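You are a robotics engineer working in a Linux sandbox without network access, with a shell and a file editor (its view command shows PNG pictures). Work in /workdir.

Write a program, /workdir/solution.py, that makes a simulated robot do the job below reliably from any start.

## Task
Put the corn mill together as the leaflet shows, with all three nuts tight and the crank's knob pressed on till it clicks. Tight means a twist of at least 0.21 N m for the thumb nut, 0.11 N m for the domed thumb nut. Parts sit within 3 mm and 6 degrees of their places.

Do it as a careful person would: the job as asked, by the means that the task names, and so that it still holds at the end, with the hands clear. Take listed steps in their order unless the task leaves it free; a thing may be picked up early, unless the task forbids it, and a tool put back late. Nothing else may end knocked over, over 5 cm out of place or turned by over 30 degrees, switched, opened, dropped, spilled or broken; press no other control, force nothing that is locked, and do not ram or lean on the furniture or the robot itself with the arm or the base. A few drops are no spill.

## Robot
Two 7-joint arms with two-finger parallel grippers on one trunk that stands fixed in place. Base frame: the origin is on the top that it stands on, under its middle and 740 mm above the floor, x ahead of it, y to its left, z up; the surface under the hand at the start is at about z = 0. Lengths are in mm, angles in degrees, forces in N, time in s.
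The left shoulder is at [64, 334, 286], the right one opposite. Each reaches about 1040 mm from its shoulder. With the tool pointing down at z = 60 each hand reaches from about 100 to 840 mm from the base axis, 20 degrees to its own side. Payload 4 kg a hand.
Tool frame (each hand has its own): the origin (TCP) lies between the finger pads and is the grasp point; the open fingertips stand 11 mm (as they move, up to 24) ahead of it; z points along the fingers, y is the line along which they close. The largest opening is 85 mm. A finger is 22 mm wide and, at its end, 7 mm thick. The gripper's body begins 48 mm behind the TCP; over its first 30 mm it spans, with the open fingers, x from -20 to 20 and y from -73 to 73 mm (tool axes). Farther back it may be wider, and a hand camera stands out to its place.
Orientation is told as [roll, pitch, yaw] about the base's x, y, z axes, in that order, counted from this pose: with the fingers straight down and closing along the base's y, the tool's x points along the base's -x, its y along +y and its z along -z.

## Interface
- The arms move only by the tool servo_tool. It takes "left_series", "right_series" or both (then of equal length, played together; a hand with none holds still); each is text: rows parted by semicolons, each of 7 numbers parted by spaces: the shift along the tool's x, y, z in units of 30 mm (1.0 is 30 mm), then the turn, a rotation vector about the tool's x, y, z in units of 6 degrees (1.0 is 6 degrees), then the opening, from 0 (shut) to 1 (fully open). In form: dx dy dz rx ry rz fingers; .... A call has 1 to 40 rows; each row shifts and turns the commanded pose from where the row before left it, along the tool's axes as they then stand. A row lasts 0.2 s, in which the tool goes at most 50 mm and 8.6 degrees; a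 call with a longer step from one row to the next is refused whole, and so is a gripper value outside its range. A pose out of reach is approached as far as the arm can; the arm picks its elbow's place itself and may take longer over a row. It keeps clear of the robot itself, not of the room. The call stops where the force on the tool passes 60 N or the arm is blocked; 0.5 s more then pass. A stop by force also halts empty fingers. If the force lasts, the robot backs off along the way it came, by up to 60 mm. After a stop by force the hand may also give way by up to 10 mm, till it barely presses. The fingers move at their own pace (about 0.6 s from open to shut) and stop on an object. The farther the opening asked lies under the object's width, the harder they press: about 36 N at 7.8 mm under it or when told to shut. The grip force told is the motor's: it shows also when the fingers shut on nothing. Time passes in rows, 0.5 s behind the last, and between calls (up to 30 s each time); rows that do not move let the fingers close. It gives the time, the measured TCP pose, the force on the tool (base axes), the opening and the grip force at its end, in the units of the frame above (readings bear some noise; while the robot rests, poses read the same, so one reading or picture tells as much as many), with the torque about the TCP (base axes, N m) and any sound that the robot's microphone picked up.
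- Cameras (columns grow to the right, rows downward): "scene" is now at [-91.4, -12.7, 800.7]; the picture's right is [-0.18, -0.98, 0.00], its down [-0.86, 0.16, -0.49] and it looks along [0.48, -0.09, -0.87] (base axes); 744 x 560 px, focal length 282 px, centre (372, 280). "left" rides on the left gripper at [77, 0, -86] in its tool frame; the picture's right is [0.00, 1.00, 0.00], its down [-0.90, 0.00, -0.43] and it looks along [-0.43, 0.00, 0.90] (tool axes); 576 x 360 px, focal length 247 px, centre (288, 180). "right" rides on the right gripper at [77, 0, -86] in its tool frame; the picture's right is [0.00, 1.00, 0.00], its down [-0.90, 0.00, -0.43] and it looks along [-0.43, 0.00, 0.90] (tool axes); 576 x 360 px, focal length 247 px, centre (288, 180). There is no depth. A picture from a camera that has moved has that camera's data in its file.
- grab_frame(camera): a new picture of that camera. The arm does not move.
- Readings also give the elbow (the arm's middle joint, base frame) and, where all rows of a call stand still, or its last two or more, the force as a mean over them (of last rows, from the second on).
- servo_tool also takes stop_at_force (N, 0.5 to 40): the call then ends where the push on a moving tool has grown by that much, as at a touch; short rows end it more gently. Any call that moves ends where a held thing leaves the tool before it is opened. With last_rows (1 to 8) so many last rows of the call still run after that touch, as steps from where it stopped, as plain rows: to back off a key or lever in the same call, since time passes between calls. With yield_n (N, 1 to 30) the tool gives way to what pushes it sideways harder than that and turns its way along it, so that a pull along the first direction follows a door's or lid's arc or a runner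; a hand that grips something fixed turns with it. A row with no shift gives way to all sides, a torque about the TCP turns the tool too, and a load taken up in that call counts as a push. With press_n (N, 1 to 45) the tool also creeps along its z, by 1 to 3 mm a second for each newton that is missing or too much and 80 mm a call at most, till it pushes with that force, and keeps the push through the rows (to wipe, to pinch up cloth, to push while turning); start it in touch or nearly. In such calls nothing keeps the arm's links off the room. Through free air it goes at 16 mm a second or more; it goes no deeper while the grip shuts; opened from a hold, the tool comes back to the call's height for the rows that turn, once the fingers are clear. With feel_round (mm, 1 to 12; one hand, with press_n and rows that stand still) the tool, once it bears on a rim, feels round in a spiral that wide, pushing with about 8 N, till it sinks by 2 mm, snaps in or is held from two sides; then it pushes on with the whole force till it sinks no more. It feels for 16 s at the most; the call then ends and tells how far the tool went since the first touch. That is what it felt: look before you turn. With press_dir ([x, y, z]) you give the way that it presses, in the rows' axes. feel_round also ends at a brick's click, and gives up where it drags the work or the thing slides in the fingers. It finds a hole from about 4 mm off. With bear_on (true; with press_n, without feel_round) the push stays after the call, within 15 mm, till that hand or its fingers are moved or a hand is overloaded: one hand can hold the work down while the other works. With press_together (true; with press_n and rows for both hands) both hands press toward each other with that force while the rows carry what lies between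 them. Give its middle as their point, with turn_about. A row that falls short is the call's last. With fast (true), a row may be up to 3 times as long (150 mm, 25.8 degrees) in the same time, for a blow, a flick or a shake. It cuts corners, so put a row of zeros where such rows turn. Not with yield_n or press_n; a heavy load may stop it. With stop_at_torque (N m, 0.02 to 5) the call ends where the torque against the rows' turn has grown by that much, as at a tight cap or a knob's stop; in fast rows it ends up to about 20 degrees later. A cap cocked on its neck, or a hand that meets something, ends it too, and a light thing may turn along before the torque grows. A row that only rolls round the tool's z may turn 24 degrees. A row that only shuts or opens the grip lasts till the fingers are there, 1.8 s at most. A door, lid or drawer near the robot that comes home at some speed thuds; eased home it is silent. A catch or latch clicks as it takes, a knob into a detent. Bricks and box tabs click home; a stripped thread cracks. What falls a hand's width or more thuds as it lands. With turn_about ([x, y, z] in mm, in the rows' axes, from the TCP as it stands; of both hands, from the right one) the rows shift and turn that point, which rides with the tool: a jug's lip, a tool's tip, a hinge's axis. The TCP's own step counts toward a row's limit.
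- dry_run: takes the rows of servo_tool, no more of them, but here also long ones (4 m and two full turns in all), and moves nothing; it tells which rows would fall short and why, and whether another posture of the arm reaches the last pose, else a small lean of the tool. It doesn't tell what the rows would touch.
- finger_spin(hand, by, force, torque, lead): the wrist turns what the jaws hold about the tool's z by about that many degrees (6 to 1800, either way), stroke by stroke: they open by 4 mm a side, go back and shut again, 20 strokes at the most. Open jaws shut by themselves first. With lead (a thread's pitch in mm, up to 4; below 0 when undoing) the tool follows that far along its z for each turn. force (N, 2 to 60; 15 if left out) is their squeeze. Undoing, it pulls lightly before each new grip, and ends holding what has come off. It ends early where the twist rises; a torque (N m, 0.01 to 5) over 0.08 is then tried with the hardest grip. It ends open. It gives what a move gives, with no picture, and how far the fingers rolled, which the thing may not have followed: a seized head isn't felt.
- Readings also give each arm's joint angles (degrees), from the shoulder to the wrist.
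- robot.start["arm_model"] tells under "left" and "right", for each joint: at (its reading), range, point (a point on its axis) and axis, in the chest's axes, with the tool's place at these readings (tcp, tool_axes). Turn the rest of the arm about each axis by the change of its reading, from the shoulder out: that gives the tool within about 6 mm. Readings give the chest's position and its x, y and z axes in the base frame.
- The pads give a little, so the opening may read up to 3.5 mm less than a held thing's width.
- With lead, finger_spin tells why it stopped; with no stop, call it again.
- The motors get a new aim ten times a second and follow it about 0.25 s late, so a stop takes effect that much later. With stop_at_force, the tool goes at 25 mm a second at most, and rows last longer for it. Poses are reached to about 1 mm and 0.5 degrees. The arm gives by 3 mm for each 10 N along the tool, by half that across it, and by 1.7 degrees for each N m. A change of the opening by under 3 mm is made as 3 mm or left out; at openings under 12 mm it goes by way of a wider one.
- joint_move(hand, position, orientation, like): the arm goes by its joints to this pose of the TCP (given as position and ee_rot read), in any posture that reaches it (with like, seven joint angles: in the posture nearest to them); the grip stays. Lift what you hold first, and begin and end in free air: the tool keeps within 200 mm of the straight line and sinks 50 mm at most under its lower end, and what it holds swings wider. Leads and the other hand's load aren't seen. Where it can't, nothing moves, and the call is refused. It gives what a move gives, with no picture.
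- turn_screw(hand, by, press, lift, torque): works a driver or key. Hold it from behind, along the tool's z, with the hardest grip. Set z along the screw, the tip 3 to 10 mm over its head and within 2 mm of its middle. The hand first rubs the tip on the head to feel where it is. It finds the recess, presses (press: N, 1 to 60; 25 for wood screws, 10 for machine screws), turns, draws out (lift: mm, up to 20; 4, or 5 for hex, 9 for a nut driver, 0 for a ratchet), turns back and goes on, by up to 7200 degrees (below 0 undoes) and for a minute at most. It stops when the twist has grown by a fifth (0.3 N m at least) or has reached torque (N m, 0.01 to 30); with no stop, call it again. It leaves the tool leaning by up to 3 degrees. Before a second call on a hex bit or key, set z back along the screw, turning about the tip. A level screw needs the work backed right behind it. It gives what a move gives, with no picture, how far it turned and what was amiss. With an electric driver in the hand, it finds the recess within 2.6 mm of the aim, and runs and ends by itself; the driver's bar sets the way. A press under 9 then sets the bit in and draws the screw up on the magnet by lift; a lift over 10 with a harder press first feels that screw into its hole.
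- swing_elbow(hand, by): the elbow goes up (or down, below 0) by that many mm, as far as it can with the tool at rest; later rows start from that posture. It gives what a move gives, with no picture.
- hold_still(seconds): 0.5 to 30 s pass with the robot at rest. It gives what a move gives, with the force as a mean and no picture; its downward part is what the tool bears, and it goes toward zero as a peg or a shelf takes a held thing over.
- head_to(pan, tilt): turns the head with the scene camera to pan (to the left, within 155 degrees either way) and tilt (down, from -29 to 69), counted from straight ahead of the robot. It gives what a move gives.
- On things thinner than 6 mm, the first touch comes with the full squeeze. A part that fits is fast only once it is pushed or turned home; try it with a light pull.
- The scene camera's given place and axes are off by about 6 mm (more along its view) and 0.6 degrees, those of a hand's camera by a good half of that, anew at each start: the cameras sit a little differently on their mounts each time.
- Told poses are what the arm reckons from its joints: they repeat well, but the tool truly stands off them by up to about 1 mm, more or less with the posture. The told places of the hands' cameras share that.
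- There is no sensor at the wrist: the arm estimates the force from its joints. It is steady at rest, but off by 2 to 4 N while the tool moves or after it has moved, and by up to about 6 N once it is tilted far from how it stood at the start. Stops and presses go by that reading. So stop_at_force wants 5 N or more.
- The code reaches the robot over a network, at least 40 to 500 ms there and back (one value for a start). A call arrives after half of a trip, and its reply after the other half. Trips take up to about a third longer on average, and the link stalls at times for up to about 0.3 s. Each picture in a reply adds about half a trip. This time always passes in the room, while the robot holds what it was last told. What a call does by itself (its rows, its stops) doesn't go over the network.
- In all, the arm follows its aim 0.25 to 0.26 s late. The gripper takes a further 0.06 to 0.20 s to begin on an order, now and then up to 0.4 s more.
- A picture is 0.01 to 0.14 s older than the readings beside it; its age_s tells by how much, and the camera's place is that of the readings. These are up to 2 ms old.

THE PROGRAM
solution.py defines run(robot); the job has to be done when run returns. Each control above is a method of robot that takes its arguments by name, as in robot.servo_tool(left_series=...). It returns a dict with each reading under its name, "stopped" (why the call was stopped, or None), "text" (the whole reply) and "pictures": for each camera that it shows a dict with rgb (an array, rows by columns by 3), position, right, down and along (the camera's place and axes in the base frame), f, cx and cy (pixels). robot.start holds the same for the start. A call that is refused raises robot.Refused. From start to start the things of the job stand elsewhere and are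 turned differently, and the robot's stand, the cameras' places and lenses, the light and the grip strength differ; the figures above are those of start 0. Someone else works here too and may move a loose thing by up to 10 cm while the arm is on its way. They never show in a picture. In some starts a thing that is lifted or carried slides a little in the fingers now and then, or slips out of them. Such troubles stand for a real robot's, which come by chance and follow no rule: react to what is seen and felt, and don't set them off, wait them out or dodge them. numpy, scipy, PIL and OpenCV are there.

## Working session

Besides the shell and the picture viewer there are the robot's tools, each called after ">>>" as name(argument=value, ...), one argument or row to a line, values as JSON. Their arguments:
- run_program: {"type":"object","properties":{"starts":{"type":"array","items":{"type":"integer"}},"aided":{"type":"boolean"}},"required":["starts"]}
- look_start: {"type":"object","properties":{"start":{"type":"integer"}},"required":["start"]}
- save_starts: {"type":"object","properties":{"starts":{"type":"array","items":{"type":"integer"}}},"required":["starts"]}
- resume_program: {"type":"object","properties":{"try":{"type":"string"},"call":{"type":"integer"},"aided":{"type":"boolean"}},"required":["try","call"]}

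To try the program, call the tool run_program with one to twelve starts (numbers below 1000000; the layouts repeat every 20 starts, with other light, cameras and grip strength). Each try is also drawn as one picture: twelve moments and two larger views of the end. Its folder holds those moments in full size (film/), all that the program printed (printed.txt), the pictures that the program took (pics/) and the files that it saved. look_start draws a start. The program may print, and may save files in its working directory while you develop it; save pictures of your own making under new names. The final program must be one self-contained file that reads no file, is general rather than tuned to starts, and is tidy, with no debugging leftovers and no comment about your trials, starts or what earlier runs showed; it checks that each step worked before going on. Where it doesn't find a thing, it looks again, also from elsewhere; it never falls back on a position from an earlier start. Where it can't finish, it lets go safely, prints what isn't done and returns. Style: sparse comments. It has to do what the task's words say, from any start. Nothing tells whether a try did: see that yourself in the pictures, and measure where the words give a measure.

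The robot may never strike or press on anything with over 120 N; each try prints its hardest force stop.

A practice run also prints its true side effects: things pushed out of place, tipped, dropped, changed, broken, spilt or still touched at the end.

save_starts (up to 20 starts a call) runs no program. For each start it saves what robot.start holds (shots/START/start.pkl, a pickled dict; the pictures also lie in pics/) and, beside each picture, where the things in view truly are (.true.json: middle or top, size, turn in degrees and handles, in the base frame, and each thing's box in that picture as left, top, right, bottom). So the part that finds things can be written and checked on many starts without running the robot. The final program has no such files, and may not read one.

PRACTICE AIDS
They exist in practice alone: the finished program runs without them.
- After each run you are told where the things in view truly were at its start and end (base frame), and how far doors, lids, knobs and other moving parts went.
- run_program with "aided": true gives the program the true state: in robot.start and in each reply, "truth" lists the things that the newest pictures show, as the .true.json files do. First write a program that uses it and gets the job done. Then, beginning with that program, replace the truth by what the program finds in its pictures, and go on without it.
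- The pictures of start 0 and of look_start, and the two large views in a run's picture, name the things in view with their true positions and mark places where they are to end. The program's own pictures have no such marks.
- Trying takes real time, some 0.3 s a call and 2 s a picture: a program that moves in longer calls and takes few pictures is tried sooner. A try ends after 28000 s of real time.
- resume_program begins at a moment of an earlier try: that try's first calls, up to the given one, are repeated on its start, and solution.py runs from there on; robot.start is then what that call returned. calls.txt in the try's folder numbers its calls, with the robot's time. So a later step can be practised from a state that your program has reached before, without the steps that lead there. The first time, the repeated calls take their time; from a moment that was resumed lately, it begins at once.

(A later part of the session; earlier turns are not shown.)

```bash
cd /workdir; cat src/k_job.py
```

```text
# ---------------------------------------------------------------- handling parts

LANE = Box((-52, 52), (-208, -55), (0, 60))  # what the drawer needs in front of the case


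class Hands:
    """Takes parts, carries them and puts them down."""

    def __init__(self, robot):
        self.room = Room()
        self.arms = [Arm(robot, name, self.room) for name in ('left', 'right')]
        self.scout = Scout(self.room)
        self.case, self.origins = self.room.the(CASE), {}

    def reach_for(self, thing, plan):
        """Brings the open fingers round the thing."""
        arm, plan.arm.grip = plan.arm, plan.grip
        note('reach for', thing.name, arm.name, plan.grip.tilt, plan.cost)
        narrower = plan.grip.wide < arm.gap
        if narrower:
            arm.fingers(plan.grip.wide)
        arm.travel(raised(thing.T @ plan.hold, HOVER), [thing.T @ plan.hold])
        if not narrower:
            arm.fingers(plan.grip.wide)
        view = self.room.look(arm)
        score = self.scout.confirm(thing, view)
        if thing.base is None and thing not in self.scout.examined:
            self.scout.cross_check(thing, view, score)
        tool = thing.T @ plan.hold
        over = thing.hull[:, 2].max() + 8 - lowest(tool, plan.grip.hand)
        arm.go(raised(tool, min(over, HOVER)), step=15)
        self.scout.confirm(thing, self.room.look(arm))
        self.scout.glance(view)
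        tool = thing.T @ plan.hold
        arm.go(raised(tool, min(over, HOVER)))
        arm.go(tool, step=4, stop_at_force=12)

    def take(self, thing, plan):
        arm = plan.arm
        self.reach_for(thing, plan)
        arm.fingers(0)
        note('gripped', arm.gap, plan.grip.width, arm.squeeze, arm.force)
        if not -3 < arm.gap - plan.grip.width < 2.2:
            arm.fingers(plan.grip.wide)
            thing.root.lost = True
            thing.ride_on(None)
            thing.lost = True
            raise Trouble(f'the fingers missed the {thing.name}')
        self.origins[thing] = [] if thing.base else [thing.T]
        thing.ride_on(arm)
        thing.own = shift(y=inverse(plan.hold)[1, 3] - thing.own[1, 3]) @ thing.own
        arm.load, tool = thing, arm.aim
        arm.go(raised(tool, 30), step=10)
        arm.go(raised(tool, HOVER), step=25)

    def let_go(self, arm, base, seat, up):
        thing, arm.load = arm.load, None
        note('let go', thing.name, (inverse(base.T @ seat if base else seat) @ thing.T)[:3, 3], arm.force)
        thing.base, thing.own = base, seat
        arm.fingers(arm.grip.wide - 4)
        arm.go(raised(arm.aim, 20), step=8)
        arm.go(raised(arm.aim, up - 20), step=25)

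    def free_places(self, thing, rests):
        """Poses in which the thing could rest out of the way, the handiest first."""
        room, cells = self.room, self.scout.cells
        others = [other for other in room.besides(thing) if other.base not in self.arms]
        space = np.minimum.reduce([room.edge_distance(cells) - 20, room.fixed_distance(cells) - 50]
                                  + [other.distance(cells) - other.hull[:, 2].max() / 4 for other in others])
        if not self.case.lost:
            space = np.minimum(space, LANE.distance(apply(inverse(self.case.T), cells)) - 10)
        space -= thing.model.radius
        reach = np.array([np.linalg.norm((cells - arm.chain.shoulder)[:, :2], axis=1) for arm in self.arms])
        cost = np.linalg.norm(cells - thing.centre, axis=1) / 10 + np.maximum(70 - space, 0)
        cost += np.abs(reach - 460).mean(0) / 4 + np.maximum(150 - cells[:, 0], 0) / 3
        cost[space < 15] = np.inf
        places = []
        while len(places) < 8 and cost.min() < np.inf:
            places.append(cells[cost.argmin()])
            cost[np.linalg.norm(cells - places[-1], axis=1) < 80] = np.inf
        return [T for rest in rests for place in places for T in restings(thing.model, place, rest)]

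    def set_down(self, arm, places, check=False):
        """Puts the load on the table, in the first of these poses that the arm manages."""
        thing = arm.load
        for place in places:
            cost, spin = best_spin(arm, thing, place, inverse(thing.own), arm.grip.hand, HOVER, least=0)
            if cost < np.inf:
                arm.travel(raised(place @ spin @ inverse(thing.own), HOVER))
                fit_in_hand(thing, self.room.look(arm))
                tool = place @ spin @ inverse(thing.own)
                arm.go(raised(tool, 35), step=15)
                if not arm.line(raised(tool, 10), step=4, stop_at_force=10):
                    arm.line(raised(tool, -3), step=1.5, stop_at_force=5)
                self.let_go(arm, None, shift(*(thing.T - place)[:2, 3]) @ place, HOVER)
                if check or place[2, 2] < 0.99:  # it may have rolled or toppled
                    self.look_again(thing)
                return
        raise NoPlan(f'there is no place for the {thing.name}')

    def set_aside(self, thing, suits=lambda: True, righting=False):
        """Moves a loose thing to a free place that suits, if need be as it lies; tells whether there was a way."""
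        start, takes = thing.T, list(ways_to_take(thing, self.arms, GRIPS[thing.model] + SPARE_GRIPS[thing.model]))
        places = self.free_places(thing, rests_up_to(thing)[:-1 if righting else None])
        for i, place in enumerate(places if takes else ()):
            plan = plan_move(takes, thing, place, HOVER)
            thing.T = place
            suitable = plan and suits()
            thing.T = start
            if suitable:
                note('set aside', thing.name, place[:3, 3], place[2, :3])
                self.take(thing, plan)
                self.set_down(plan.arm, places[i:] + places[:i])
                return True
        return False

    def drag(self, thing):
        arm, tool, way = plan_drag(thing, self.arms)
        note('drag', thing.name, arm.name, way)
        arm.fingers(0)
        arm.travel(raised(tool, HOVER), [tool, shift(*way) @ tool])
        arm.go(raised(tool, 15), step=8, stop_at_force=12)
        arm.line(raised(tool, -8), step=2, stop_at_force=5)
        arm.press(7, between(arm.aim, shift(*way) @ arm.aim, 3, 8))
        arm.go(raised(arm.aim, 20), step=5)
        arm.go(raised(arm.aim, HOVER - 20), step=25)
        self.look_again(thing)

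    def draw_out(self, model):
        """A part that two searches have not made out may lean on something; it is drawn into the open."""
        for thing, seen in itertools.product(self.scout.missing, self.scout.vague):
            if thing.model is seen.model is model and self.scout.searches.get(thing, 0) > 1:
                thing.own, thing.base, thing.lost = seen.T, None, False
                return self.drag(thing)

    def look_again(self, thing):
        thing.lost = True
        self.scout.search()
        if thing.lost:
            raise Trouble(f'the {thing.name} has got away')

    def prepare(self, thing, goal, top, arms, choice):
        """A plan to bring the thing to the goal; where there is none, it or its neighbours are moved first."""
        def plan(ignore=()):
            return plan_move(ways_to_take(thing, arms, choice, ignore), thing, goal, top, ignore)

        def any_takes(ignore=()):
            return ways_to_take(thing, self.arms, GRIPS[thing.model] + SPARE_GRIPS[thing.model], ignore)

        def can_be_righted():
            takes = list(any_takes())
            return any(plan_move(takes, thing, T, HOVER) for rest in rests_up_to(thing)[:-1]
                       for T in restings(thing.model, thing.centre, rest))

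        def make_room(hindered, *poses):
            hand = np.vstack([apply(T @ hindered.hold, hindered.grip.hand[:, :3]) for T in poses])
            nearest = sorted(others, key=lambda other: other.distance(hand).min())
            return any(self.set_aside(other) for other in nearest[:2])
        for _ in range(6):
            direct = plan()
            if direct:
                return direct
            others = [other for other in self.room.loose if other is not thing]
            hindered = plan(others)
            if hindered and make_room(hindered, thing.T, goal):
                continue
            if thing.base:
                break
            tipped = len(rests_up_to(thing)) > 1
            if self.set_aside(thing, plan) or tipped and (self.set_aside(thing, righting=True)
                                                          or self.set_aside(thing, can_be_righted)):
                continue
            hindered = next(any_takes(others), None)
            if not (hindered and make_room(hindered, thing.T)):
                self.drag(thing)
        raise NoPlan(f'no grip suits the {thing.name}')

    def head_room(self, goal, entry):
        """From how high the load comes down: it arrives above all of the mill."""
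        mill = max(thing.hull[:, 2].max() for thing in self.room.things if thing.root is self.case)
        return max(entry + 30, mill + 15 - goal[2, 3])

    def aim(self, arm, base, seat):
        """Looks at the load and at where it goes; gives the tool's pose that has the load on its seat."""
        view = self.room.look(arm)
        fit_in_hand(arm.load, view)
        self.scout.confirm(base, view)
        return base.T @ seat @ inverse(arm.load.own)

    def line_up(self, arm, base, seat, entry):
        """Brings the load to just above its way in; gives the tool's pose that has it on the seat."""
        load, top = arm.load, self.head_room(base.T @ seat, entry)
        cost, spin = best_spin(arm, load, base.T @ seat, inverse(load.own), arm.grip.hand, top, least=0)
        if cost == np.inf:
            raise NoPlan(f'the {load.name} cannot be put on in this grip')
        tool = base.T @ seat @ spin @ inverse(load.own)
        arm.travel(raised(tool, top), [tool])
        for _ in range(2):
            tool = self.aim(arm, base, seat @ spin)
            if strain(arm, tool, entry + 4, arm.grip.hand, [load], -1) == np.inf:
                raise Trouble(f'the {load.name} sits askew in the fingers')
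            arm.go(raised(tool, entry + 4), step=12, stop_at_force=15)
        return tool

    def sink(self, arm, tool):
        """Lowers the tool to this pose, feeling for the way in at each rim; tells how far it stays short."""
        def short():
            return arm.T[2, 3] - tool[2, 3]
        for _ in range(4):
            start = short()
            heights = np.r_[np.arange(start, start - 8, -2), np.arange(start - 8, 6, -4), np.arange(6, -2.1, -2)]
            heights = np.unique(heights[(heights < start) & (heights > -2.1)])[::-1]
            arm.play([raised(tool, h) for h in heights], stop_at_force=7)
            note('sink', arm.reply['stopped'], arm.T[:3, 3] - tool[:3, 3], arm.force)
            if short() < 2:
                break
            stuck = short()
            if arm.load.model is CRANK and stuck < 15:
                self.feel_for_square(arm)
            if short() > stuck - 1.5:
                arm.press(8, [arm.aim] * 5, feel_round=5)
            note('feel', arm.T[:3, 3] - tool[:3, 3], arm.force)
            tool = shift(*(arm.T - tool)[:2, 3]) @ tool
            if not 2 < short() < stuck - 1.5:
                break
        arm.press(8, [arm.aim] * 6)
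        note('press', arm.T[:3, 3] - tool[:3, 3], arm.force)
        return short()

    def feel_for_square(self, arm):
        """Turns the crank to and fro on the spindle, so that it drops onto the square."""
        hub, start = arm.load.T[:3, 3], arm.T[2, 3]
        for side in 1, -1:
            angles = side * np.r_[np.arange(3, 50, 3), np.arange(48, -1, -4)]
            arm.press(5, [shift(*hub) @ turn(Z, angle) @ shift(*-hub) @ arm.aim for angle in angles])
            if arm.T[2, 3] < start - 1.5:
                break

    def insert(self, arm, base, seat, entry):
        """Lowers the load onto its seat, and keeps hold of it."""
        short = self.sink(arm, self.line_up(arm, base, seat, entry))
        if short > 3.5:
            fit_in_hand(arm.load, self.room.look(arm))
            short = (arm.load.T - base.T @ seat)[2, 3]
        if short > 3.5:
            raise Trouble(f'the {arm.load.name} stays {short:.0f} mm above its seat')

    def feel_top(self, arm, thing, force):
        """Comes down on the thing with shut fingers; tells how far above its top they touch."""
        top = apply(thing.T, Z * thing.model.hull[:, 2].max())
        tool = tool_pose(top, heading(-arm.T[:3, 0])) @ shift(z=-fingertip(0))
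        arm.go(raised(arm.aim, (tool - arm.aim)[2, 3] + 20), step=10)
        arm.fingers(0)
        arm.go(raised(tool, 20))
        arm.line(raised(tool, -8), step=2, stop_at_force=force)
        arm.press(force, [arm.aim] * 6)
        note('top', thing.name, (arm.T - tool)[:3, 3], arm.force)
        return (arm.T - tool)[2, 3]

    def put_back(self, arm):
        if arm.load.model is SPINDLE and abs(arm.grip.tilt) < 40 and not self.room.the(HOLDER).lost:
            self.insert(arm, self.room.the(HOLDER), IN_HOLDER, 21)
            self.let_go(arm, self.room.the(HOLDER), IN_HOLDER, HOVER)
        else:
            self.set_down(arm, self.free_places(arm.load, RESTS[arm.load.model]) + self.origins[arm.load], check=True)

    def withdraw(self):
        """Takes both hands straight up and away from what they were at."""
        for arm in sorted(self.arms, key=lambda arm: arm.busy):
            arm.aim = arm.T
            if arm.load is None and arm.squeeze > 5:
                arm.fingers(arm.gap + 14)
            if arm.busy:
                arm.twin.park(arm.body(arm.q))
            tops = [thing.hull[:, 2].max() for thing in self.room.besides(arm.load) if thing.model is not LEAFLET
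                    and np.linalg.norm((thing.centre - arm.T[:3, 3])[:2]) < thing.model.radius + 100]
            rise = max(tops + [80]) + 25 - lowest(arm.T, arm.spheres())
            while rise > 0 and arm.chain.posture(raised(arm.T, rise)) is None:
                rise -= 15
            if rise > 0:
                arm.line(raised(arm.T, rise), step=5, stop_at_force=20)
            arm.busy = False
```

```bash
cd /workdir; cat src/l_steps.py
```

```text
# ---------------------------------------------------------------- the job

class Step:
    """A part, its seat on the case, and how far above the seat its way in begins. Nuts have a thread and a torque."""

    def __init__(self, model, x, y, z, entry, pitch=None, torque=None):
        self.model, self.seat, self.entry, self.pitch, self.torque = model, shift(x, y, z), entry, pitch, torque


STEPS = (Step(DRAWER, 0, -21.3, 12, 20), Step(RING_BURR, 0, 0, 74, 8), Step(SPINDLE, 0, 0, 61, 21),
         Step(CONE_BURR, 0, 0, 84, 130), Step(HOPPER, 0, 0, 93, 120),
         Step(SLEEVE, POST_X, 0, 74, 103), Step(SLEEVE, -POST_X, 0, 74, 103),
         Step(BRIDGE, 0, 0, 150, 63), Step(BUSH, 0, 0, 150, 63),
         Step(THUMB_NUT, POST_X, 0, 162, 15, 1.25, 0.32), Step(THUMB_NUT, -POST_X, 0, 162, 15, 1.25, 0.32),
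         Step(SETTING_RING, 0, 0, 174, 39), Step(CRANK, 0, 0, 190, 23),
         Step(DOMED_NUT, 0, 0, 203, 10, 1.0, 0.18), Step(KNOB, PIN_X, 0, 201, 21))
TURNS = 6  # from where a nut takes hold to its seat
STROKE = 180
LOOSE_SAG, TIGHT_SAG = 7.0, 2.5  # of the crank, before and after its nut is on
ON_PIN = shift(PIN_X, 0, 11)


class Job(Hands):
    def part_for(self, step):
        """The part that is on its seat already, else the one in a hand, else a loose one."""
        parts = [thing for thing in self.room.things if thing.model is step.model]
        seated = [thing for thing in parts if thing.root is self.case]
        here = [thing for thing in seated if step.model in (DRAWER, KNOB)
                or np.linalg.norm((thing.T - self.case.T @ step.seat)[:2, 3]) < 30]
        free = sorted((thing for thing in parts if thing not in seated), key=lambda thing: thing.base not in self.arms)
        if self.case.lost or not here + free:
            raise Trouble(f'the {(CASE if self.case.lost else step.model).name} is not to be found')
        return (here + free)[0]

    def fetch(self, thing, seat, entry, arms=None, choice=None):
        """Gives the arm that then holds the thing."""
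        arms, choice = arms or self.arms, choice or GRIPS[thing.model]
        if thing.base in self.arms and (thing.base not in arms or thing.base.grip not in choice):
            self.put_back(thing.base)
        if thing.base not in self.arms:
            goal = self.case.T @ seat
            self.take(thing, self.prepare(thing, goal, self.head_room(goal, entry), arms, choice))
        return thing.base

    def put_on(self, step, thing, seat=None):
        seat = step.seat if seat is None else seat
        if thing.base is not self.case:
            arm = self.fetch(thing, seat, step.entry)
            self.insert(arm, self.case, seat, step.entry)
            self.let_go(arm, self.case, seat, max(step.entry + 30, 80))

    def slide_in(self, step, drawer):
        if drawer.base is not self.case:
            if drawer.base is None:
                self.clear_lane(drawer)
            self.feed(drawer, step)
        self.push_home(drawer, step.seat, self.drawer_gap(drawer, step.seat))
        if self.drawer_gap(drawer, step.seat) > 2.5:
            raise Trouble('the drawer is not home')
        drawer.own = step.seat

    def clear_lane(self, drawer):
        for _ in range(6):
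            others = [thing for thing in self.room.loose if thing is not drawer
                      and LANE.distance(apply(inverse(self.case.T), thing.hull)).min() < 3]
            if not others:
                return
            if not any(self.set_aside(thing) for thing in others):
                break
        raise NoPlan('the way of the drawer cannot be cleared')

    def feed(self, drawer, step):
        """Slides the drawer in as far as the fingers allow."""
        out = shift(0, -114, 2.5) @ step.seat
        arm = self.fetch(drawer, out, step.entry)
        arm.go(self.line_up(arm, self.case, out, step.entry), step=4, stop_at_force=10)
        tool = self.aim(arm, self.case, out)
        across, inward = self.case.T[:3, 0], self.case.T[:3, 1]
        for side, up in (0, 0), (0, 1.5), (0, -2), (1.5, 0), (-1.5, 0):
            mouth = shift(*side * across + up * Z) @ tool
            arm.go(mouth)
            if not arm.line(shift(*inward * 22) @ mouth, step=2.5, stop_at_force=6):
                break
        else:
            arm.line(tool)
            raise Trouble('the drawer does not enter')
        arm.line(shift(*inward * 84) @ raised(tool, -1), step=4, stop_at_force=8)
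        left = (inverse(self.case.T @ step.seat) @ drawer.T)[1, 3]
        if left < -45:
            arm.line(tool, step=10)
            raise Trouble('the drawer jams')
        self.let_go(arm, self.case, shift(y=left) @ step.seat, 80)

    def drawer_gap(self, drawer, seat):
        """Looks how far the drawer stands out."""
        front = apply(drawer.T, list(itertools.product((-45, 0, 45), (-65, -45), (25, 45))))
        view = self.scout.look_closely(front, 250, heading(self.case.T[:3, 1]), 90, 25)
        if view:
            self.scout.confirm(self.case, view)
            fit_along(drawer, view, self.room.things, lambda y: shift(y=-y) @ seat, np.arange(-1, 60, 1.5))
            note('drawer', (seat - drawer.own)[1, 3])
        return (seat - drawer.own)[1, 3]

    def push_home(self, drawer, seat, gap):
        """Pushes the drawer by its knob, with the fingers shut."""
        pushes = [Grip(stabbing((0, -84, 23), 8, yaw, tilt), 0, tilt).T for yaw in (90, -90) for tilt in (0, 15, -15)]
        options = [(sum(strain(arm, T @ push, 90, hand_spheres(0), [drawer]) for T in (drawer.T, self.case.T @ seat))
                    + 10 * abs(push[1, 2]), arm, push) for arm in self.arms for push in pushes]
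        cost, arm, push = min(options, key=first)
        if cost == np.inf:
            raise NoPlan('the drawer is out of reach')
        start, inward = drawer.T @ push, self.case.T[:3, 1]
        arm.fingers(0)
        arm.travel(raised(start, 90), [start])
        arm.go(raised(start, 30), step=20)
        arm.go(start, step=4, stop_at_force=10)
        arm.line(shift(*inward * max(gap - 2, 0)) @ start, step=4, stop_at_force=12)
        arm.line(shift(*inward * (gap + 13)) @ start, step=1.5, stop_at_force=5)
        note('pushed', arm.reply['stopped'], (arm.T - start)[:3, 3] @ inward - gap, arm.force)
        drawer.own = shift(y=min((arm.T - start)[:3, 3] @ inward - gap - 3, 0)) @ seat
        arm.go(shift(*inward * -10) @ arm.aim, step=5)
        arm.go(raised(arm.aim, 90), step=25)

    def hang_crank(self, step, crank):
        """The crank goes on as in the leaflet, unless no hand could then hold it for its nut."""
        costs = {0: 0, 180: 25, 90: 50, 270: 50}
        yaw = min(costs, key=lambda yaw: costs[yaw] + plan_fork(self.arms, crank, self.case.T @ hanging(yaw, 0)).cost)
        note('crank yaw', yaw)
        self.put_on(step, crank, hanging(yaw, 0))
        crank.own = hanging(heading(crank.own[:, 0]), LOOSE_SAG)

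    def screw_on(self, step, nut, arms=None, prepare=lambda: None):
        arms = arms or [arm for arm in self.arms if elbow_room(arm, self.case.T @ step.seat) > 50] or self.arms
        thread = TURNS * step.pitch
        if nut.base is self.case:
            prepare()
            plan = plan_from_above(nut, arms)
            self.reach_for(nut, plan)
            arm = plan.arm
        else:
            start = raised(step.seat, thread)
            arm = self.fetch(nut, start, step.entry - thread, arms, upright_grips(nut.model))
            prepare()
            self.insert(arm, self.case, start, step.entry - thread)
            if (arm.T - start @ arm.grip.T)[2, 3] > 2.4:  # let go on top of its stud, it would fall
                raise Trouble(f'the {nut.name} is not on its thread')
            arm.load, nut.base, nut.own = None, self.case, start
        self.tighten(arm, nut, step)
        arm.fingers(arm.grip.wide)
        high = self.feel_top(arm, nut, 9)
        arm.go(raised(arm.aim, 60), step=15)
        if abs(high) > 3:
            nut.own = raised(step.seat, np.clip(high, 0, thread))
            raise Trouble(f'the {nut.name} is {high:.0f} mm off its seat')

    def tighten(self, arm, nut, step):
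        """Spins the nut down, a stroke at a time: near the end of the wrist's range the elbow would swing out."""
        left = (nut.own - step.seat)[2, 3]
        end = np.r_[arm.T[:2, 3], (step.seat @ arm.grip.T)[2, 3]]
        for _ in range(30):
            stroke = float(np.clip(STROKE / 2 - arm.roll, 40, STROKE))
            reply = arm.call('finger_spin', hand=arm.name, by=stroke, lead=step.pitch, torque=step.torque)
            arm.aim, arm.opening = arm.T, arm.gap / FULL_GAP
            left = max(left - reply['fingers rolled'] / 360 * step.pitch, 0)
            nut.own = raised(step.seat, left)
            note('spin', left, arm.T[:3, 3] - end, arm.gap, arm.force, arm.torque, arm.q.round())
            if arm.gap < 10:
                nut.own = step.seat
                raise Trouble(f'the fingers missed the {nut.name}')
            if arm.gap < arm.grip.width:
                nut.ride_on(None)
                nut.lost = True
                raise Trouble(f'the {nut.name} has come off')
            if 'torque asked for' in (reply['stopped'] or ''):
                nut.own = step.seat
                return
            arm.fingers(arm.grip.width + 9)
            tool = tool_pose(end + left * Z, heading(-arm.T[:, 0]))
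            arm.go(*[tool @ turn(Z, -share * (arm.roll + STROKE / 2)) for share in (0, 0.5, 1)], step=2)
        raise Trouble(f'the {nut.name} does not get tight')

    def lock_crank(self, step, nut):
        """Screws on the domed nut. One hand forks the crank's end, or the spindle would turn along."""
        crank = self.room.the(CRANK)
        self.scout.spot_crank()
        yaw = heading(crank.own[:, 0])
        fork = plan_fork(self.arms, crank, self.case.T @ hanging(yaw, 0))
        if fork.arm is None:
            raise NoPlan('no hand can hold the crank')
        note('fork', fork.arm.name, fork.cost, fork.grip.tilt)
        self.screw_on(step, nut, [fork.arm.twin], lambda: self.hold_crank(fork, hanging(yaw, 0) @ fork.hold))
        fork.arm.fingers(38)
        crank.own = hanging(yaw - 2, TIGHT_SAG)  # the nut has taken it along through the fork's play
        self.withdraw()

    def hold_crank(self, fork, hold):
        arm = fork.arm
        arm.travel(raised(self.case.T @ hold, 60), [self.case.T @ hold])
        arm.fingers(40)
        arm.go(self.case.T @ hold, step=4, stop_at_force=10)
        arm.fingers(0)
        note('forked', arm.gap)
        if not 12 < arm.gap < 32:
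            raise Trouble('the fingers missed the crank')
        arm.fingers(25)
        arm.busy = True

    def press_on(self, step, knob):
        crank = self.room.the(CRANK)
        if knob.base is not crank:
            self.scout.spot_crank()
            seat = shift(*apply(crank.own @ ON_PIN, Z * step.entry) - Z * step.entry)
            arm = self.fetch(knob, seat, step.entry, choice=upright_grips(KNOB))
            self.find_pin(arm, self.line_up(arm, self.case, seat, step.entry), step.entry)
            crank.own = hanging(heading((inverse(self.case.T) @ knob.T)[:, 3]), TIGHT_SAG)
            self.let_go(arm, crank, ON_PIN, 60)
        plan = plan_from_above(knob, self.arms)
        arm = plan.arm
        arm.travel(raised(knob.T @ plan.hold, 60))
        if self.feel_top(arm, knob, 5) < -10:
            knob.ride_on(None)
            knob.lost = True
            raise Trouble('the knob is not on its pin')
        for push in range(10, 45, 6):  # the pin leans outward under the push
            arm.press(push, [shift(*crank.T[:2, 0] * min(k / 5, 1)) @ arm.aim for k in range(1, 10)])
            note('press knob', push, (arm.T - knob.T)[:3, 3], arm.force)
            if 'snap' in self.room.sounds or 'click' in self.room.sounds:
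                arm.go(raised(arm.aim, 60), step=6)
                return
        raise Trouble('the knob does not click')

    def find_pin(self, arm, tool, entry):
        """Lowers the knob onto its pin. It hops about to find it, as the crank would swing away from a rub."""
        self.room.sounds = ''
        for spot in np.vstack([[0, 0], circle(2.2, 0, 2.3)[:, :2], circle(4.2, 0, 2.6)[:, :2]]):
            there = shift(*spot) @ tool
            arm.go(raised(arm.aim, (tool - arm.aim)[2, 3] + entry + 4), raised(there, entry + 4), step=5)
            stopped = arm.line(raised(there, -9), step=2, stop_at_force=6)
            if stopped and (arm.T - tool)[2, 3] > 11:
                arm.press(6, [arm.aim] * 4)
            note('pin', spot, stopped, (arm.T - there)[:3, 3], arm.force)
            if not stopped:
                break
            if (arm.T - tool)[2, 3] < 11:
                return
        raise Trouble('the knob does not find its pin')

    def do(self, step):
        """Does one step, with more tries if it goes wrong."""
        actions = {DRAWER: self.slide_in, THUMB_NUT: self.screw_on, CRANK: self.hang_crank, DOMED_NUT: self.lock_crank,
                   KNOB: self.press_on}
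        self.weigh(None)
        for attempt in range(12):
            try:
                if attempt:
                    self.withdraw()
                self.scout.catch_up([CASE, step.model] + [HOLDER] * (step.model is SPINDLE))
                for arm in self.arms:
                    if arm.load and (arm.load.model is not step.model or attempt % 2 == 0):
                        self.put_back(arm)
                self.draw_out(step.model)
                actions.get(step.model, self.put_on)(step, self.part_for(step))
                return True
            except Exception as trouble:
                print(f'{step.model.name}: {trouble}')
                note('TROUBLE', str(trouble) if isinstance(trouble, Trouble) else 'BUG ' + traceback.format_exc())
                self.weigh(trouble)
                if isinstance(trouble, NoPlan):
                    self.scout.distrust(step.model)
        return False

    def weigh(self, trouble):
        """Holds the trouble against the pose last made for; where no pose is left, all get a new chance."""
        if trouble is None or isinstance(trouble, NoPlan):
            for arm in self.arms:
                arm.setbacks = []
        elif self.room.errand:
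            arm, T = self.room.errand
            arm.setbacks += [T] * (4 if isinstance(trouble, NoWay) else 1)
        self.room.errand = None

    def leave(self):
        """Puts down what is held and draws the arms in."""
        for _ in range(3 if self.scout.surveyed else 0):
                self.withdraw()
                for arm in self.arms:
                    if arm.load:
                        self.put_back(arm)
                for arm in self.arms:
                    arm.park()
                return


def run(robot):
    job, steps = Job(robot), list(STEPS)
    while steps and job.do(steps[0]):
        del steps[0]
    job.leave()
    print(f'Not fitted: {", ".join(step.model.name for step in steps)}.' if steps else 'The mill is put together.')
```

```bash
cd /workdir; cat src/i_plan.py src/c_models.py
```

```text
# ---------------------------------------------------------------- choosing grips

def pitched(*angles):
    return [(0, angle) for angle in angles]


# How each part can come to rest, as roll and pitch; the handiest way first.
RESTS = {DRAWER: [(0, 0), (-90, 0), (-3.1, 90), (-3.1, -90), (-4, 180)], RING_BURR: pitched(0, 90, 180),
         SPINDLE: pitched(92.1), CONE_BURR: pitched(0, 106.2, 180), HOPPER: pitched(0, 63, 180), SLEEVE: pitched(0, 90),
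         BUSH: pitched(0, 90, 69.4, 180), THUMB_NUT: pitched(0, 90, 180), SETTING_RING: pitched(0, 90),
         CRANK: [(0, 0), (90, 0), (-90, 0), (0, 193)], DOMED_NUT: pitched(0, 90, 145, 180), KNOB: pitched(0, 83, 180),
         CASE: pitched(0), HOLDER: pitched(0), BRIDGE: [(0, 0), (90, 0)]}
HOVER = 95.0


class Grip:
    """A way to hold a part, given by the pose of the fingertips' middle in the part's frame."""

    def __init__(self, tip, width, tilt, cost=0.0):
        self.T = tip @ shift(z=-fingertip(width))
        self.width, self.wide, self.tilt, self.cost = width, min(width + 16, FULL_GAP), tilt, cost
        self.hand = np.vstack([hand_spheres(self.wide), hand_spheres(width)[:24]])


def grips(at, width, tilts=(0, 15, 30, 45), yaws=(0,), past=22.0, cost=0.0, best=0.0, frame=np.eye(4)):
    """Grips whose pads cover the upright through `at`, end at its height, and reach at most `past` beyond it."""
    found = []
    for yaw, tilt in itertools.product(yaws, tilts):
        cos, sin = abs(math.cos(math.radians(tilt))), math.sin(math.radians(tilt))
        ahead, up = 11 * cos - max(11 * (cos ** 2 - sin ** 2), 22 * cos - past), math.copysign(11 * sin, 90 - tilt)
        for side in (1, -1) if tilt % 180 else (1,):
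            tip = frame @ shift(*at) @ turn(Z, yaw) @ tool_pose((side * ahead, 0, up), 0, side * tilt)
            found.append(Grip(tip, width, side * tilt, cost + abs(tilt - best) / 3))
    return found


def lying_grips(low, width, past):
    """Grips on a round part that lies on its side, slanting so that it can be stood up."""
    return grips((0, 0, low), width, (40, 50, 60), past=past, cost=3)


def righting_grips(low, high, width, past):
    """Grips that move a round part as it lies, or take it from underneath."""
    return (grips((0, 0, low), width, (90,), past=past)
            + grips((0, 0, high), width, (110, 122, 135, 160, 180), past=past))


def end_grips(length, past):
    """Grips on the two ends of a round part that has rolled up against something."""
    return grips((0, 0, -past), length, (0,), cost=25, frame=shift(z=length / 2) @ turn(X, 90))


def stabbing(at, depth, yaw, tilt, most=np.inf):
    """The pose of fingertips that point through `at` and end this depth under it."""
    bite = (depth - 11 * abs(math.sin(math.radians(tilt)))) / math.cos(math.radians(tilt))
    return tool_pose(at, yaw, tilt) @ shift(z=min(bite, most))


# Grips that put a part on the mill, and those that only move it about on the table.
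GRIPS = {
    DRAWER: [grip for x in (-20, 20) for grip in grips((x, -42.5, 30), 7.8, (0, 20, 40), (0, 180))]
            + [grip for x in (-37.6, 37.6) for grip in grips((x, -22, 21), 5, (0, 20), (90, 270), cost=8)],
    RING_BURR: grips((0, 0, 9.5), 55.6) + lying_grips(9.5, 55.6, 22),
    SPINDLE: grips((0, 0, 94), 9.8, (0, 30, 60)) + grips((0, 0, 88), 9.8, (45, 55, 65), past=5.2, cost=3),
    CONE_BURR: grips((0, 0, 19), 21.4) + grips((0, 0, 19), 21.4, (50, 60, 70), past=8, cost=3),
    HOPPER: grips((0, 51.3, 43.5), 4.8) + grips((0, -51.3, 43.5), 4.8),
    SLEEVE: grips((0, 0, 48), 19.8) + lying_grips(46, 19.8, 8.4),
    BRIDGE: grips((0, 0, 2), 32) + [grip for x in (-58, 58) for grip in grips((x, 0, 2), 32, cost=15)],
    BUSH: grips((0, 0, 13.5), 26.8) + lying_grips(13.5, 26.8, 11.5),
    THUMB_NUT: grips((0, 0, 3), 29.4) + lying_grips(2, 29.4, 12.5),
    SETTING_RING: grips((0, 0, 2), 33.3) + lying_grips(2, 33.3, 14.5),
    CRANK: grips((36, 0, 2), 13.8, (0, 15, 30), (0, 180)),
    DOMED_NUT: grips((0, 0, 2), 24.7, (0,)) + grips((0, 0, 1.6), 24.7, (15, 30)) + lying_grips(1.6, 24.7, 10.5),
    KNOB: grips((0, 0, 22), 31.8, (0,)) + grips((0, 0, 21), 31.8, (25, 35, 45, 55, 65), past=13, cost=8, best=42),
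}
SPARE_GRIPS = {
    DRAWER: grips((0, 63, 19), 5, (0,), (0, 180), cost=8)
            + [grip for x in (-37.6, 37.6) for grip in grips((x, 15, 21), 5, (0, 40, 52), (90, 270), cost=8)]
            + [grip for x in (-20, 20) for grip in grips((x, -42.5, 30), 7.8, (52,), (0, 180))]
            + grips((0, 0, 51), 17.4, (0, 40, 52), (0, 90, 180, 270), cost=20, frame=shift(z=23.5) @ turn(X, 90)),
    RING_BURR: righting_grips(2, 17, 55.6, 12) + end_grips(25.8, -10),
    SPINDLE: grips((0, 0, 65), 9.8, (90,), past=5.7),
    CONE_BURR: grips((0, 0, 19.5), 21.4, (90, 105), past=7) + grips((0, 0, 12), 37.4, (125, 140, 160, 180)),
    HOPPER: grips((0, 0, 12), 66, (110, 122, 135)),
    SLEEVE: grips((0, 0, 30), 19.8, (90,), past=8.4) + end_grips(76, 2),
    BRIDGE: [grip for x in (-75, 75) for grip in grips((x, 0, 2), 32, (0, 30), cost=20)],
    BUSH: righting_grips(7, 22.2, 26.8, 11.5) + end_grips(23.6, 2),
    THUMB_NUT: righting_grips(-2, 13.3, 29.4, 12.5) + end_grips(14.8, 5),
    SETTING_RING: grips((0, 0, -3), 33.3, (90,), past=12) + end_grips(15.6, 6),
    CRANK: grips((PIN_X, 0, 12.5), 7.8, (40, 50, 60), (90, 270), past=8, cost=8)
           + [grip for roll in (-90, 90)
              for grip in grips((0, 0, -6), 11.8, (0, 30), (0, 180), frame=shift(36, 0, 6) @ turn(X, roll))],
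    DOMED_NUT: righting_grips(-5, 15, 24.7, 10.5) + end_grips(19, 4),
    KNOB: righting_grips(22, 43.3, 31.8, 12) + end_grips(44.8, 3),
}
FORKS = [Grip(stabbing((PIN_X, 0, 6), 14, by + 180 * (tilt > 0), tilt, 9), 22, tilt, abs(by) / 8)
         for by in (0, 15, -15, 30, -30, 45, -45) for tilt in (45, 60, 72, -60, -72)]


class Plan:
    """An arm, a grip, and the tool's pose in the part's frame."""

    def __init__(self, cost, arm, grip, hold):
        self.cost, self.arm, self.grip, self.hold = cost, arm, grip, hold


def strain(arm, tool, top, hand, ignore, least=1.5):
    """How awkward it is to come straight down to this tool pose from that height: inf if it cannot be done."""
    corner = 2.6 * abs(tool[2, 0] * tool[2, 2])  # by which a slanting pad stands out of its spheres
    if lowest(tool, hand) < max(corner, 0.3):
        return np.inf
    ends = [arm.chain.posture(raised(tool, h)) for h in (0, top)]
    if ends[0] is None or ends[1] is None or np.abs(ends[0] - ends[1]).max() > 60:
        return np.inf
    qs = [arm.chain.refine(raised(tool, h), ends[0] + (ends[1] - ends[0]) * h / top)
          for h in (0, 8, *np.arange(20, top, 22), top)]
    if any(q is None for q in qs):
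        return np.inf
    qs = np.array(qs)
    free, slack = arm.room.clearance(arm, qs, hand, ignore, other=False).min(), arm.chain.slack(qs)
    if free < least or slack < 3:
        return np.inf
    crowding = max(280 - np.linalg.norm((tool[:3, 3] - arm.twin.foot)[:2]), 0) / 8
    return (max(15 - free, 0) + 60 / slack + max(np.abs(qs[:, 6]).max() - 70, 0) / 10 + max(45 - qs[:, 3].min(), 0) / 3
            + crowding + arm.reluctance(tool))


def best_spin(arm, thing, T, hold, hand, top, ignore=(), least=1.5):
    """Of the turns about its axis that the thing allows at T, the one that strains the arm least: (strain, turn)."""
    def cost(spin):
        tool = T @ spin @ hold
        sideways, slant = abs(tool[2, 1]), angle_between(tool[:3, 2], -Z)
        if sideways > 0.3 or slant > 71:
            return np.inf
        return strain(arm, tool, top, hand, [thing, *ignore], least) + 40 * sideways + max(slant - 55, 0)
    spins = [turn(Z, angle) for angle in range(0, 360, thing.model.period or 15)]
    return min(((cost(spin), spin) for spin in spins), key=first)


def ways_to_take(thing, arms, choice, ignore=()):
    """Plans to pick the thing up, those with the plainest grips first."""
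    for grip, arm in itertools.product(sorted(choice, key=lambda grip: grip.cost), arms):
        cost, spin = best_spin(arm, thing, thing.T, grip.T, grip.hand, HOVER, ignore, 2.5)
        if cost < np.inf:
            yield Plan(grip.cost + cost, arm, grip, spin @ grip.T)


def plan_move(takes, thing, goal, top, ignore=()):
    """The best of these plans for lowering the thing onto the goal from that height, or None."""
    best = np.inf, None
    for plan in takes:
        if best[0] < plan.grip.cost + 4:
            break
        cost = plan.cost + best_spin(plan.arm, thing, goal, plan.grip.T, plan.grip.hand, top, ignore)[0]
        best = min(best, (cost, plan), key=first)
    return best[1]


def restings(model, place, rest):
    """The poses, one for each way of facing, in which a part can rest so at this place."""
    yaws = range(0, 360, 45) if model.period or rest[1] % 180 else (0,)
    return [shift(*place[:2]) @ turn(Z, yaw) @ top_view(model, rest)[0] for yaw in yaws]


def rests_up_to(thing):
    """The rests that are handier than the one that the thing is in, and that one."""
    rests, axes = RESTS[thing.model], [0, 1, 2] if thing.model.period == 360 else [2]
    misses = [np.linalg.norm((top_view(thing.model, rest)[0] - thing.T)[2, axes]) for rest in rests]
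    return rests[:1 + np.argmin(misses)]


def upright_grips(model):
    return [grip for grip in GRIPS[model] if grip.tilt == 0]


def plan_from_above(thing, arms):
    plan = min(ways_to_take(thing, arms, upright_grips(thing.model)), key=lambda plan: plan.cost, default=None)
    if plan is None:
        raise NoPlan(f'the {thing.name} is out of reach')
    return plan


def plan_drag(thing, arms):
    """An arm, its pose with a fingertip on the thing, and a shift that draws that into the open or tips it upright."""
    room, hull, hand = arms[0].room, thing.hull, hand_spheres(0)
    below = hull[np.linalg.norm((hull - hull.mean(0))[:, :2], axis=1) < 10]

    def space(points):
        return min(room.edge_distance(points).min(), room.open_space(points, thing).min(), 80)

    def worth(way):
        rolling = 0 if thing.T[2, 2] > 0.9 else abs(way @ thing.T[:3, 1]) - 2 * way @ thing.T[:3, 2]
        return space(hull + way) - space(hull) + rolling
    ways = [way for way in circle(70, 0, 28)[:, :3] if len(below) and worth(way) > 15
            and all(space(hull + share * way) > min(space(hull), 5) - 0.5 for share in (0.2, 0.5, 1))]
    for way in sorted(ways, key=worth, reverse=True)[:4]:
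        top = [*hull.mean(0)[:2], below[:, 2].max()]
        tools = [tool_pose(top, yaw, tilt) @ shift(-11 * np.sign(tilt), 0, -fingertip(0))
                 for yaw in range(0, 360, 45) for tilt in (20, -20, 40, -40)]
        options = [(sum(strain(arm, T, HOVER, hand, [thing]) for T in (tool, shift(*way) @ tool)), arm, tool)
                   for arm in arms for tool in tools]
        cost, arm, tool = min(options, key=first)
        if cost < np.inf:
            return arm, tool, way
    raise NoPlan(f'no grip suits the {thing.name}')


def elbow_room(arm, seat):
    """How far the arm stays from the walls as it turns a nut on that seat, and its elbow swings to either side."""
    postures = [(tool, arm.chain.posture(tool)) for tool in (seat @ tool_pose(25 * Z, yaw) for yaw in (0, 120, 240))]
    swung = [arm.chain.refine(tool, q + [0, 0, by, 0, 0, 0, 0])
             for tool, q in postures if q is not None for by in (-50, 50)]
    bodies = [arm.chain.spheres(q, COARSE_HAND) for q in swung if q is not None]
    return min(((arm.room.wall_distance(centres) - radii).min() for centres, radii in bodies), default=-np.inf)


def hanging(yaw, sag):
    """The crank's pose on the case; its end sags by the play that it has on the spindle."""
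    return shift(z=190) @ turn(Z, yaw) @ shift(12) @ turn(Y, sag) @ shift(-12)


def plan_fork(arms, crank, level):
    """How one hand forks the end of the crank, lying level at that pose, and leaves the other room to turn the nut."""
    hand, best = hand_spheres(40), Plan(np.inf, None, None, None)
    nut_hold = raised(level, 13) @ upright_grips(DOMED_NUT)[0].T
    for arm in arms:
        turning = [arm.twin.chain.posture(raised(nut_hold @ turn(Z, yaw), h))
                   for yaw in range(0, 360, 45) for h in (0, 70)]
        turning = np.array([q for q in turning if q is not None])
        cramped = max(30 - elbow_room(arm.twin, raised(level, 13)), 0)
        for grip in FORKS if len(turning) > 8 else ():
            cost = grip.cost + cramped + strain(arm, level @ grip.T, 60, hand, [crank])
            if cost < best.cost:
                forking = arm.chain.posture(level @ grip.T)
                gap = gaps(arm.twin.body(turning, hand[::2]), arm.body(forking, hand[::2])).min()
                cost += max(70 - gap, 0) / 2
                if gap > 25 and cost < best.cost:
                    best = Plan(cost, arm, grip, grip.T)
    return best


# ---------------------------------------------------------------- the parts, each upright on z = 0
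# Rims are drawn at the middle of their bevels.

POST_X, PIN_X = 88.0, 80.0
CASE = Model(
    'case',
    Box((-101.8, 101.8), (-59.8, 59.8), (51.8, 73.6), 'brown'), Box((-107.6, 107.6), (-67.6, 67.6), (0.5, 6.5), 'grey'),
    Box((-101.8, -41), (-59.8, 59.8), (6.5, 51.8), 'brown'), Box((41, 101.8), (-59.8, 59.8), (6.5, 51.8), 'brown'),
    Box((-41, 41), (-59.8, 59.8), (6.5, 11.8), 'brown'), Box((-41, 41), (50, 59.8), (11.8, 51.8), 'brown'),
    tube(34, 28.5, 73.6, 80.7, 'grey'), tube(10, 5.1, 73.6, 79.8, 'brass'),
    *[tube(3.9, 0, 73.6, 176, 'grey', shift(x)) for x in (-POST_X, POST_X)], period=360)
DRAWER = Model(
    'drawer',
    Box((-45.6, 45.6), (-46.3, -38.7), (0.5, 43.4), 'wood'), Box((-35.2, 35.2), (-38.7, 60.6), (0.2, 4.6), 'wood'),
    Box((-40, -35.2), (-38.7, 64), (0.2, 36.2), 'wood'), Box((35.2, 40), (-38.7, 64), (0.2, 36.2), 'wood'),
    Box((-35.2, 35.2), (60.6, 65.4), (0.2, 34.3), 'wood'),
    tube(8.7, 0, 53, 64.7, 'brass', shift(z=23.5) @ turn(X, 90)), period=360)
RING_BURR = Model('ring burr', Lathe([(21.3, 0.4), (27.7, 0.4), (27.7, 24.8), (26.8, 25.7), (23.3, 25.7)], 'grey'))
HOLDER = Model('spindle holder', Box((-26.9, 26.9), (-26.9, 26.9), (0.3, 27.6), 'wood'), period=90)
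SPINDLE = Model(
    'spindle', Lathe([(0, 0.3), (4.9, 0.3), (4.9, 20), (8.9, 20), (8.9, 22.7), (4.9, 22.7), (4.9, 129.8), (3.3, 129.8),
                      (3.3, 141), (2.7, 141), (2.7, 151.5), (0, 151.5)], 'grey'), period=90)
CONE_BURR = Model(
    'cone burr', Lathe([(5.6, 0.5), (18.7, 0.5), (18.7, 3.3), (10.4, 20), (10.4, 31.8), (5.6, 31.8)], 'grey'))
HOPPER = Model('hopper', Lathe([(28.5, 0.5), (33, 0.5), (33, 10.8), (52.8, 39.6), (52.8, 55.8), (49.8, 55.8),
                                (49.8, 42), (24.4, 10.4), (24.4, 7), (28.5, 7)], 'red'))
SLEEVE = Model('sleeve', tube(9.9, 4.8, 0.5, 76, 'grey'))
BRIDGE = Model('bridge', Box((-104.7, 104.7), (-15.8, 15.8), (0.5, 11.6), 'grey'),
               holes=[(-POST_X, 0, 11.6, 5.2), (0, 0, 11.6, 10.1), (POST_X, 0, 11.6, 5.2)], period=180)
BUSH = Model('bush', Lathe([(5.4, 0.5), (8.9, 0.5), (8.9, 12.4), (13.4, 12.4), (13.4, 23.2), (5.4, 23.2)], 'brass'))
THUMB_NUT = Model(
    'thumb nut', Lathe([(4.5, 0.5), (9.3, 0.5), (9.3, 3.5), (14.6, 3.5), (14.6, 14.3), (4.5, 14.3)], 'brass'))
SETTING_RING = Model('setting ring', tube(16.8, 5, 0.5, 15.2, 'cream'))
CRANK = Model('crank', tube(11.9, 0, 0.5, 11.3, 'grey'), tube(10.9, 0, 0.5, 11.3, 'grey', shift(PIN_X)),
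              Box((9.5, PIN_X - 8.3), (-6.7, 6.7), (0.5, 11), 'grey'), tube(3.9, 0, 11.3, 31.5, 'grey', shift(PIN_X)),
              Box((-3.5, 3.5), (-3.5, 3.5), (0.5, 11.3), 'grey'), period=360)
DOMED_NUT = Model('domed nut', Lathe([(0, 12), (3.4, 12), (3.4, 0.5), (12.4, 0.5), (12.4, 9.8), (11, 13.5), (8.2, 16.7),
                                      (4, 18.6), (0, 19)], 'grey'), holes=[(0, 0, 9.9, 12.25)])
KNOB = Model('knob', Lathe([(4.5, 0), (12.3, 0), (12.8, 21.6), (16.1, 28.2), (16.1, 37.4), (13.4, 41.1), (5.4, 44.8),
                            (0, 44.8), (0, 21), (4.5, 21)], 'wood'))
LEANING = shift(y=-96) @ turn(X, -27)
LEAFLET = Model('leaflet', Box((-210, 210), (0, 3), (0, 297), 'grey', LEANING),
                Box((-207, 207), (3, 140), (3, 294), None, LEANING), Box((-204, 204), (-90, 100), (-4, 7)), period=360)

MAST = Model('mast', tube(50, 0, 0, 90), Box((-115, 68), (-28, 28), (85, 110)),
             tube(24, 0, 0, 690, T=shift(z=100) @ turn(Y, -14.2)), Box((-200, -112), (-65, 65), (745, 880)))
PEDESTAL = tube(50, 0, 0, 290)
SHOULDER = Lathe([(0, 0), (62, 0), (62, 210), (85, 230), (85, 420), (0, 420)])
COARSE_HAND = np.array([[0, 0, -10, 60], [0, 0, -70, 80], [20, 0, -140, 80]], float)
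```

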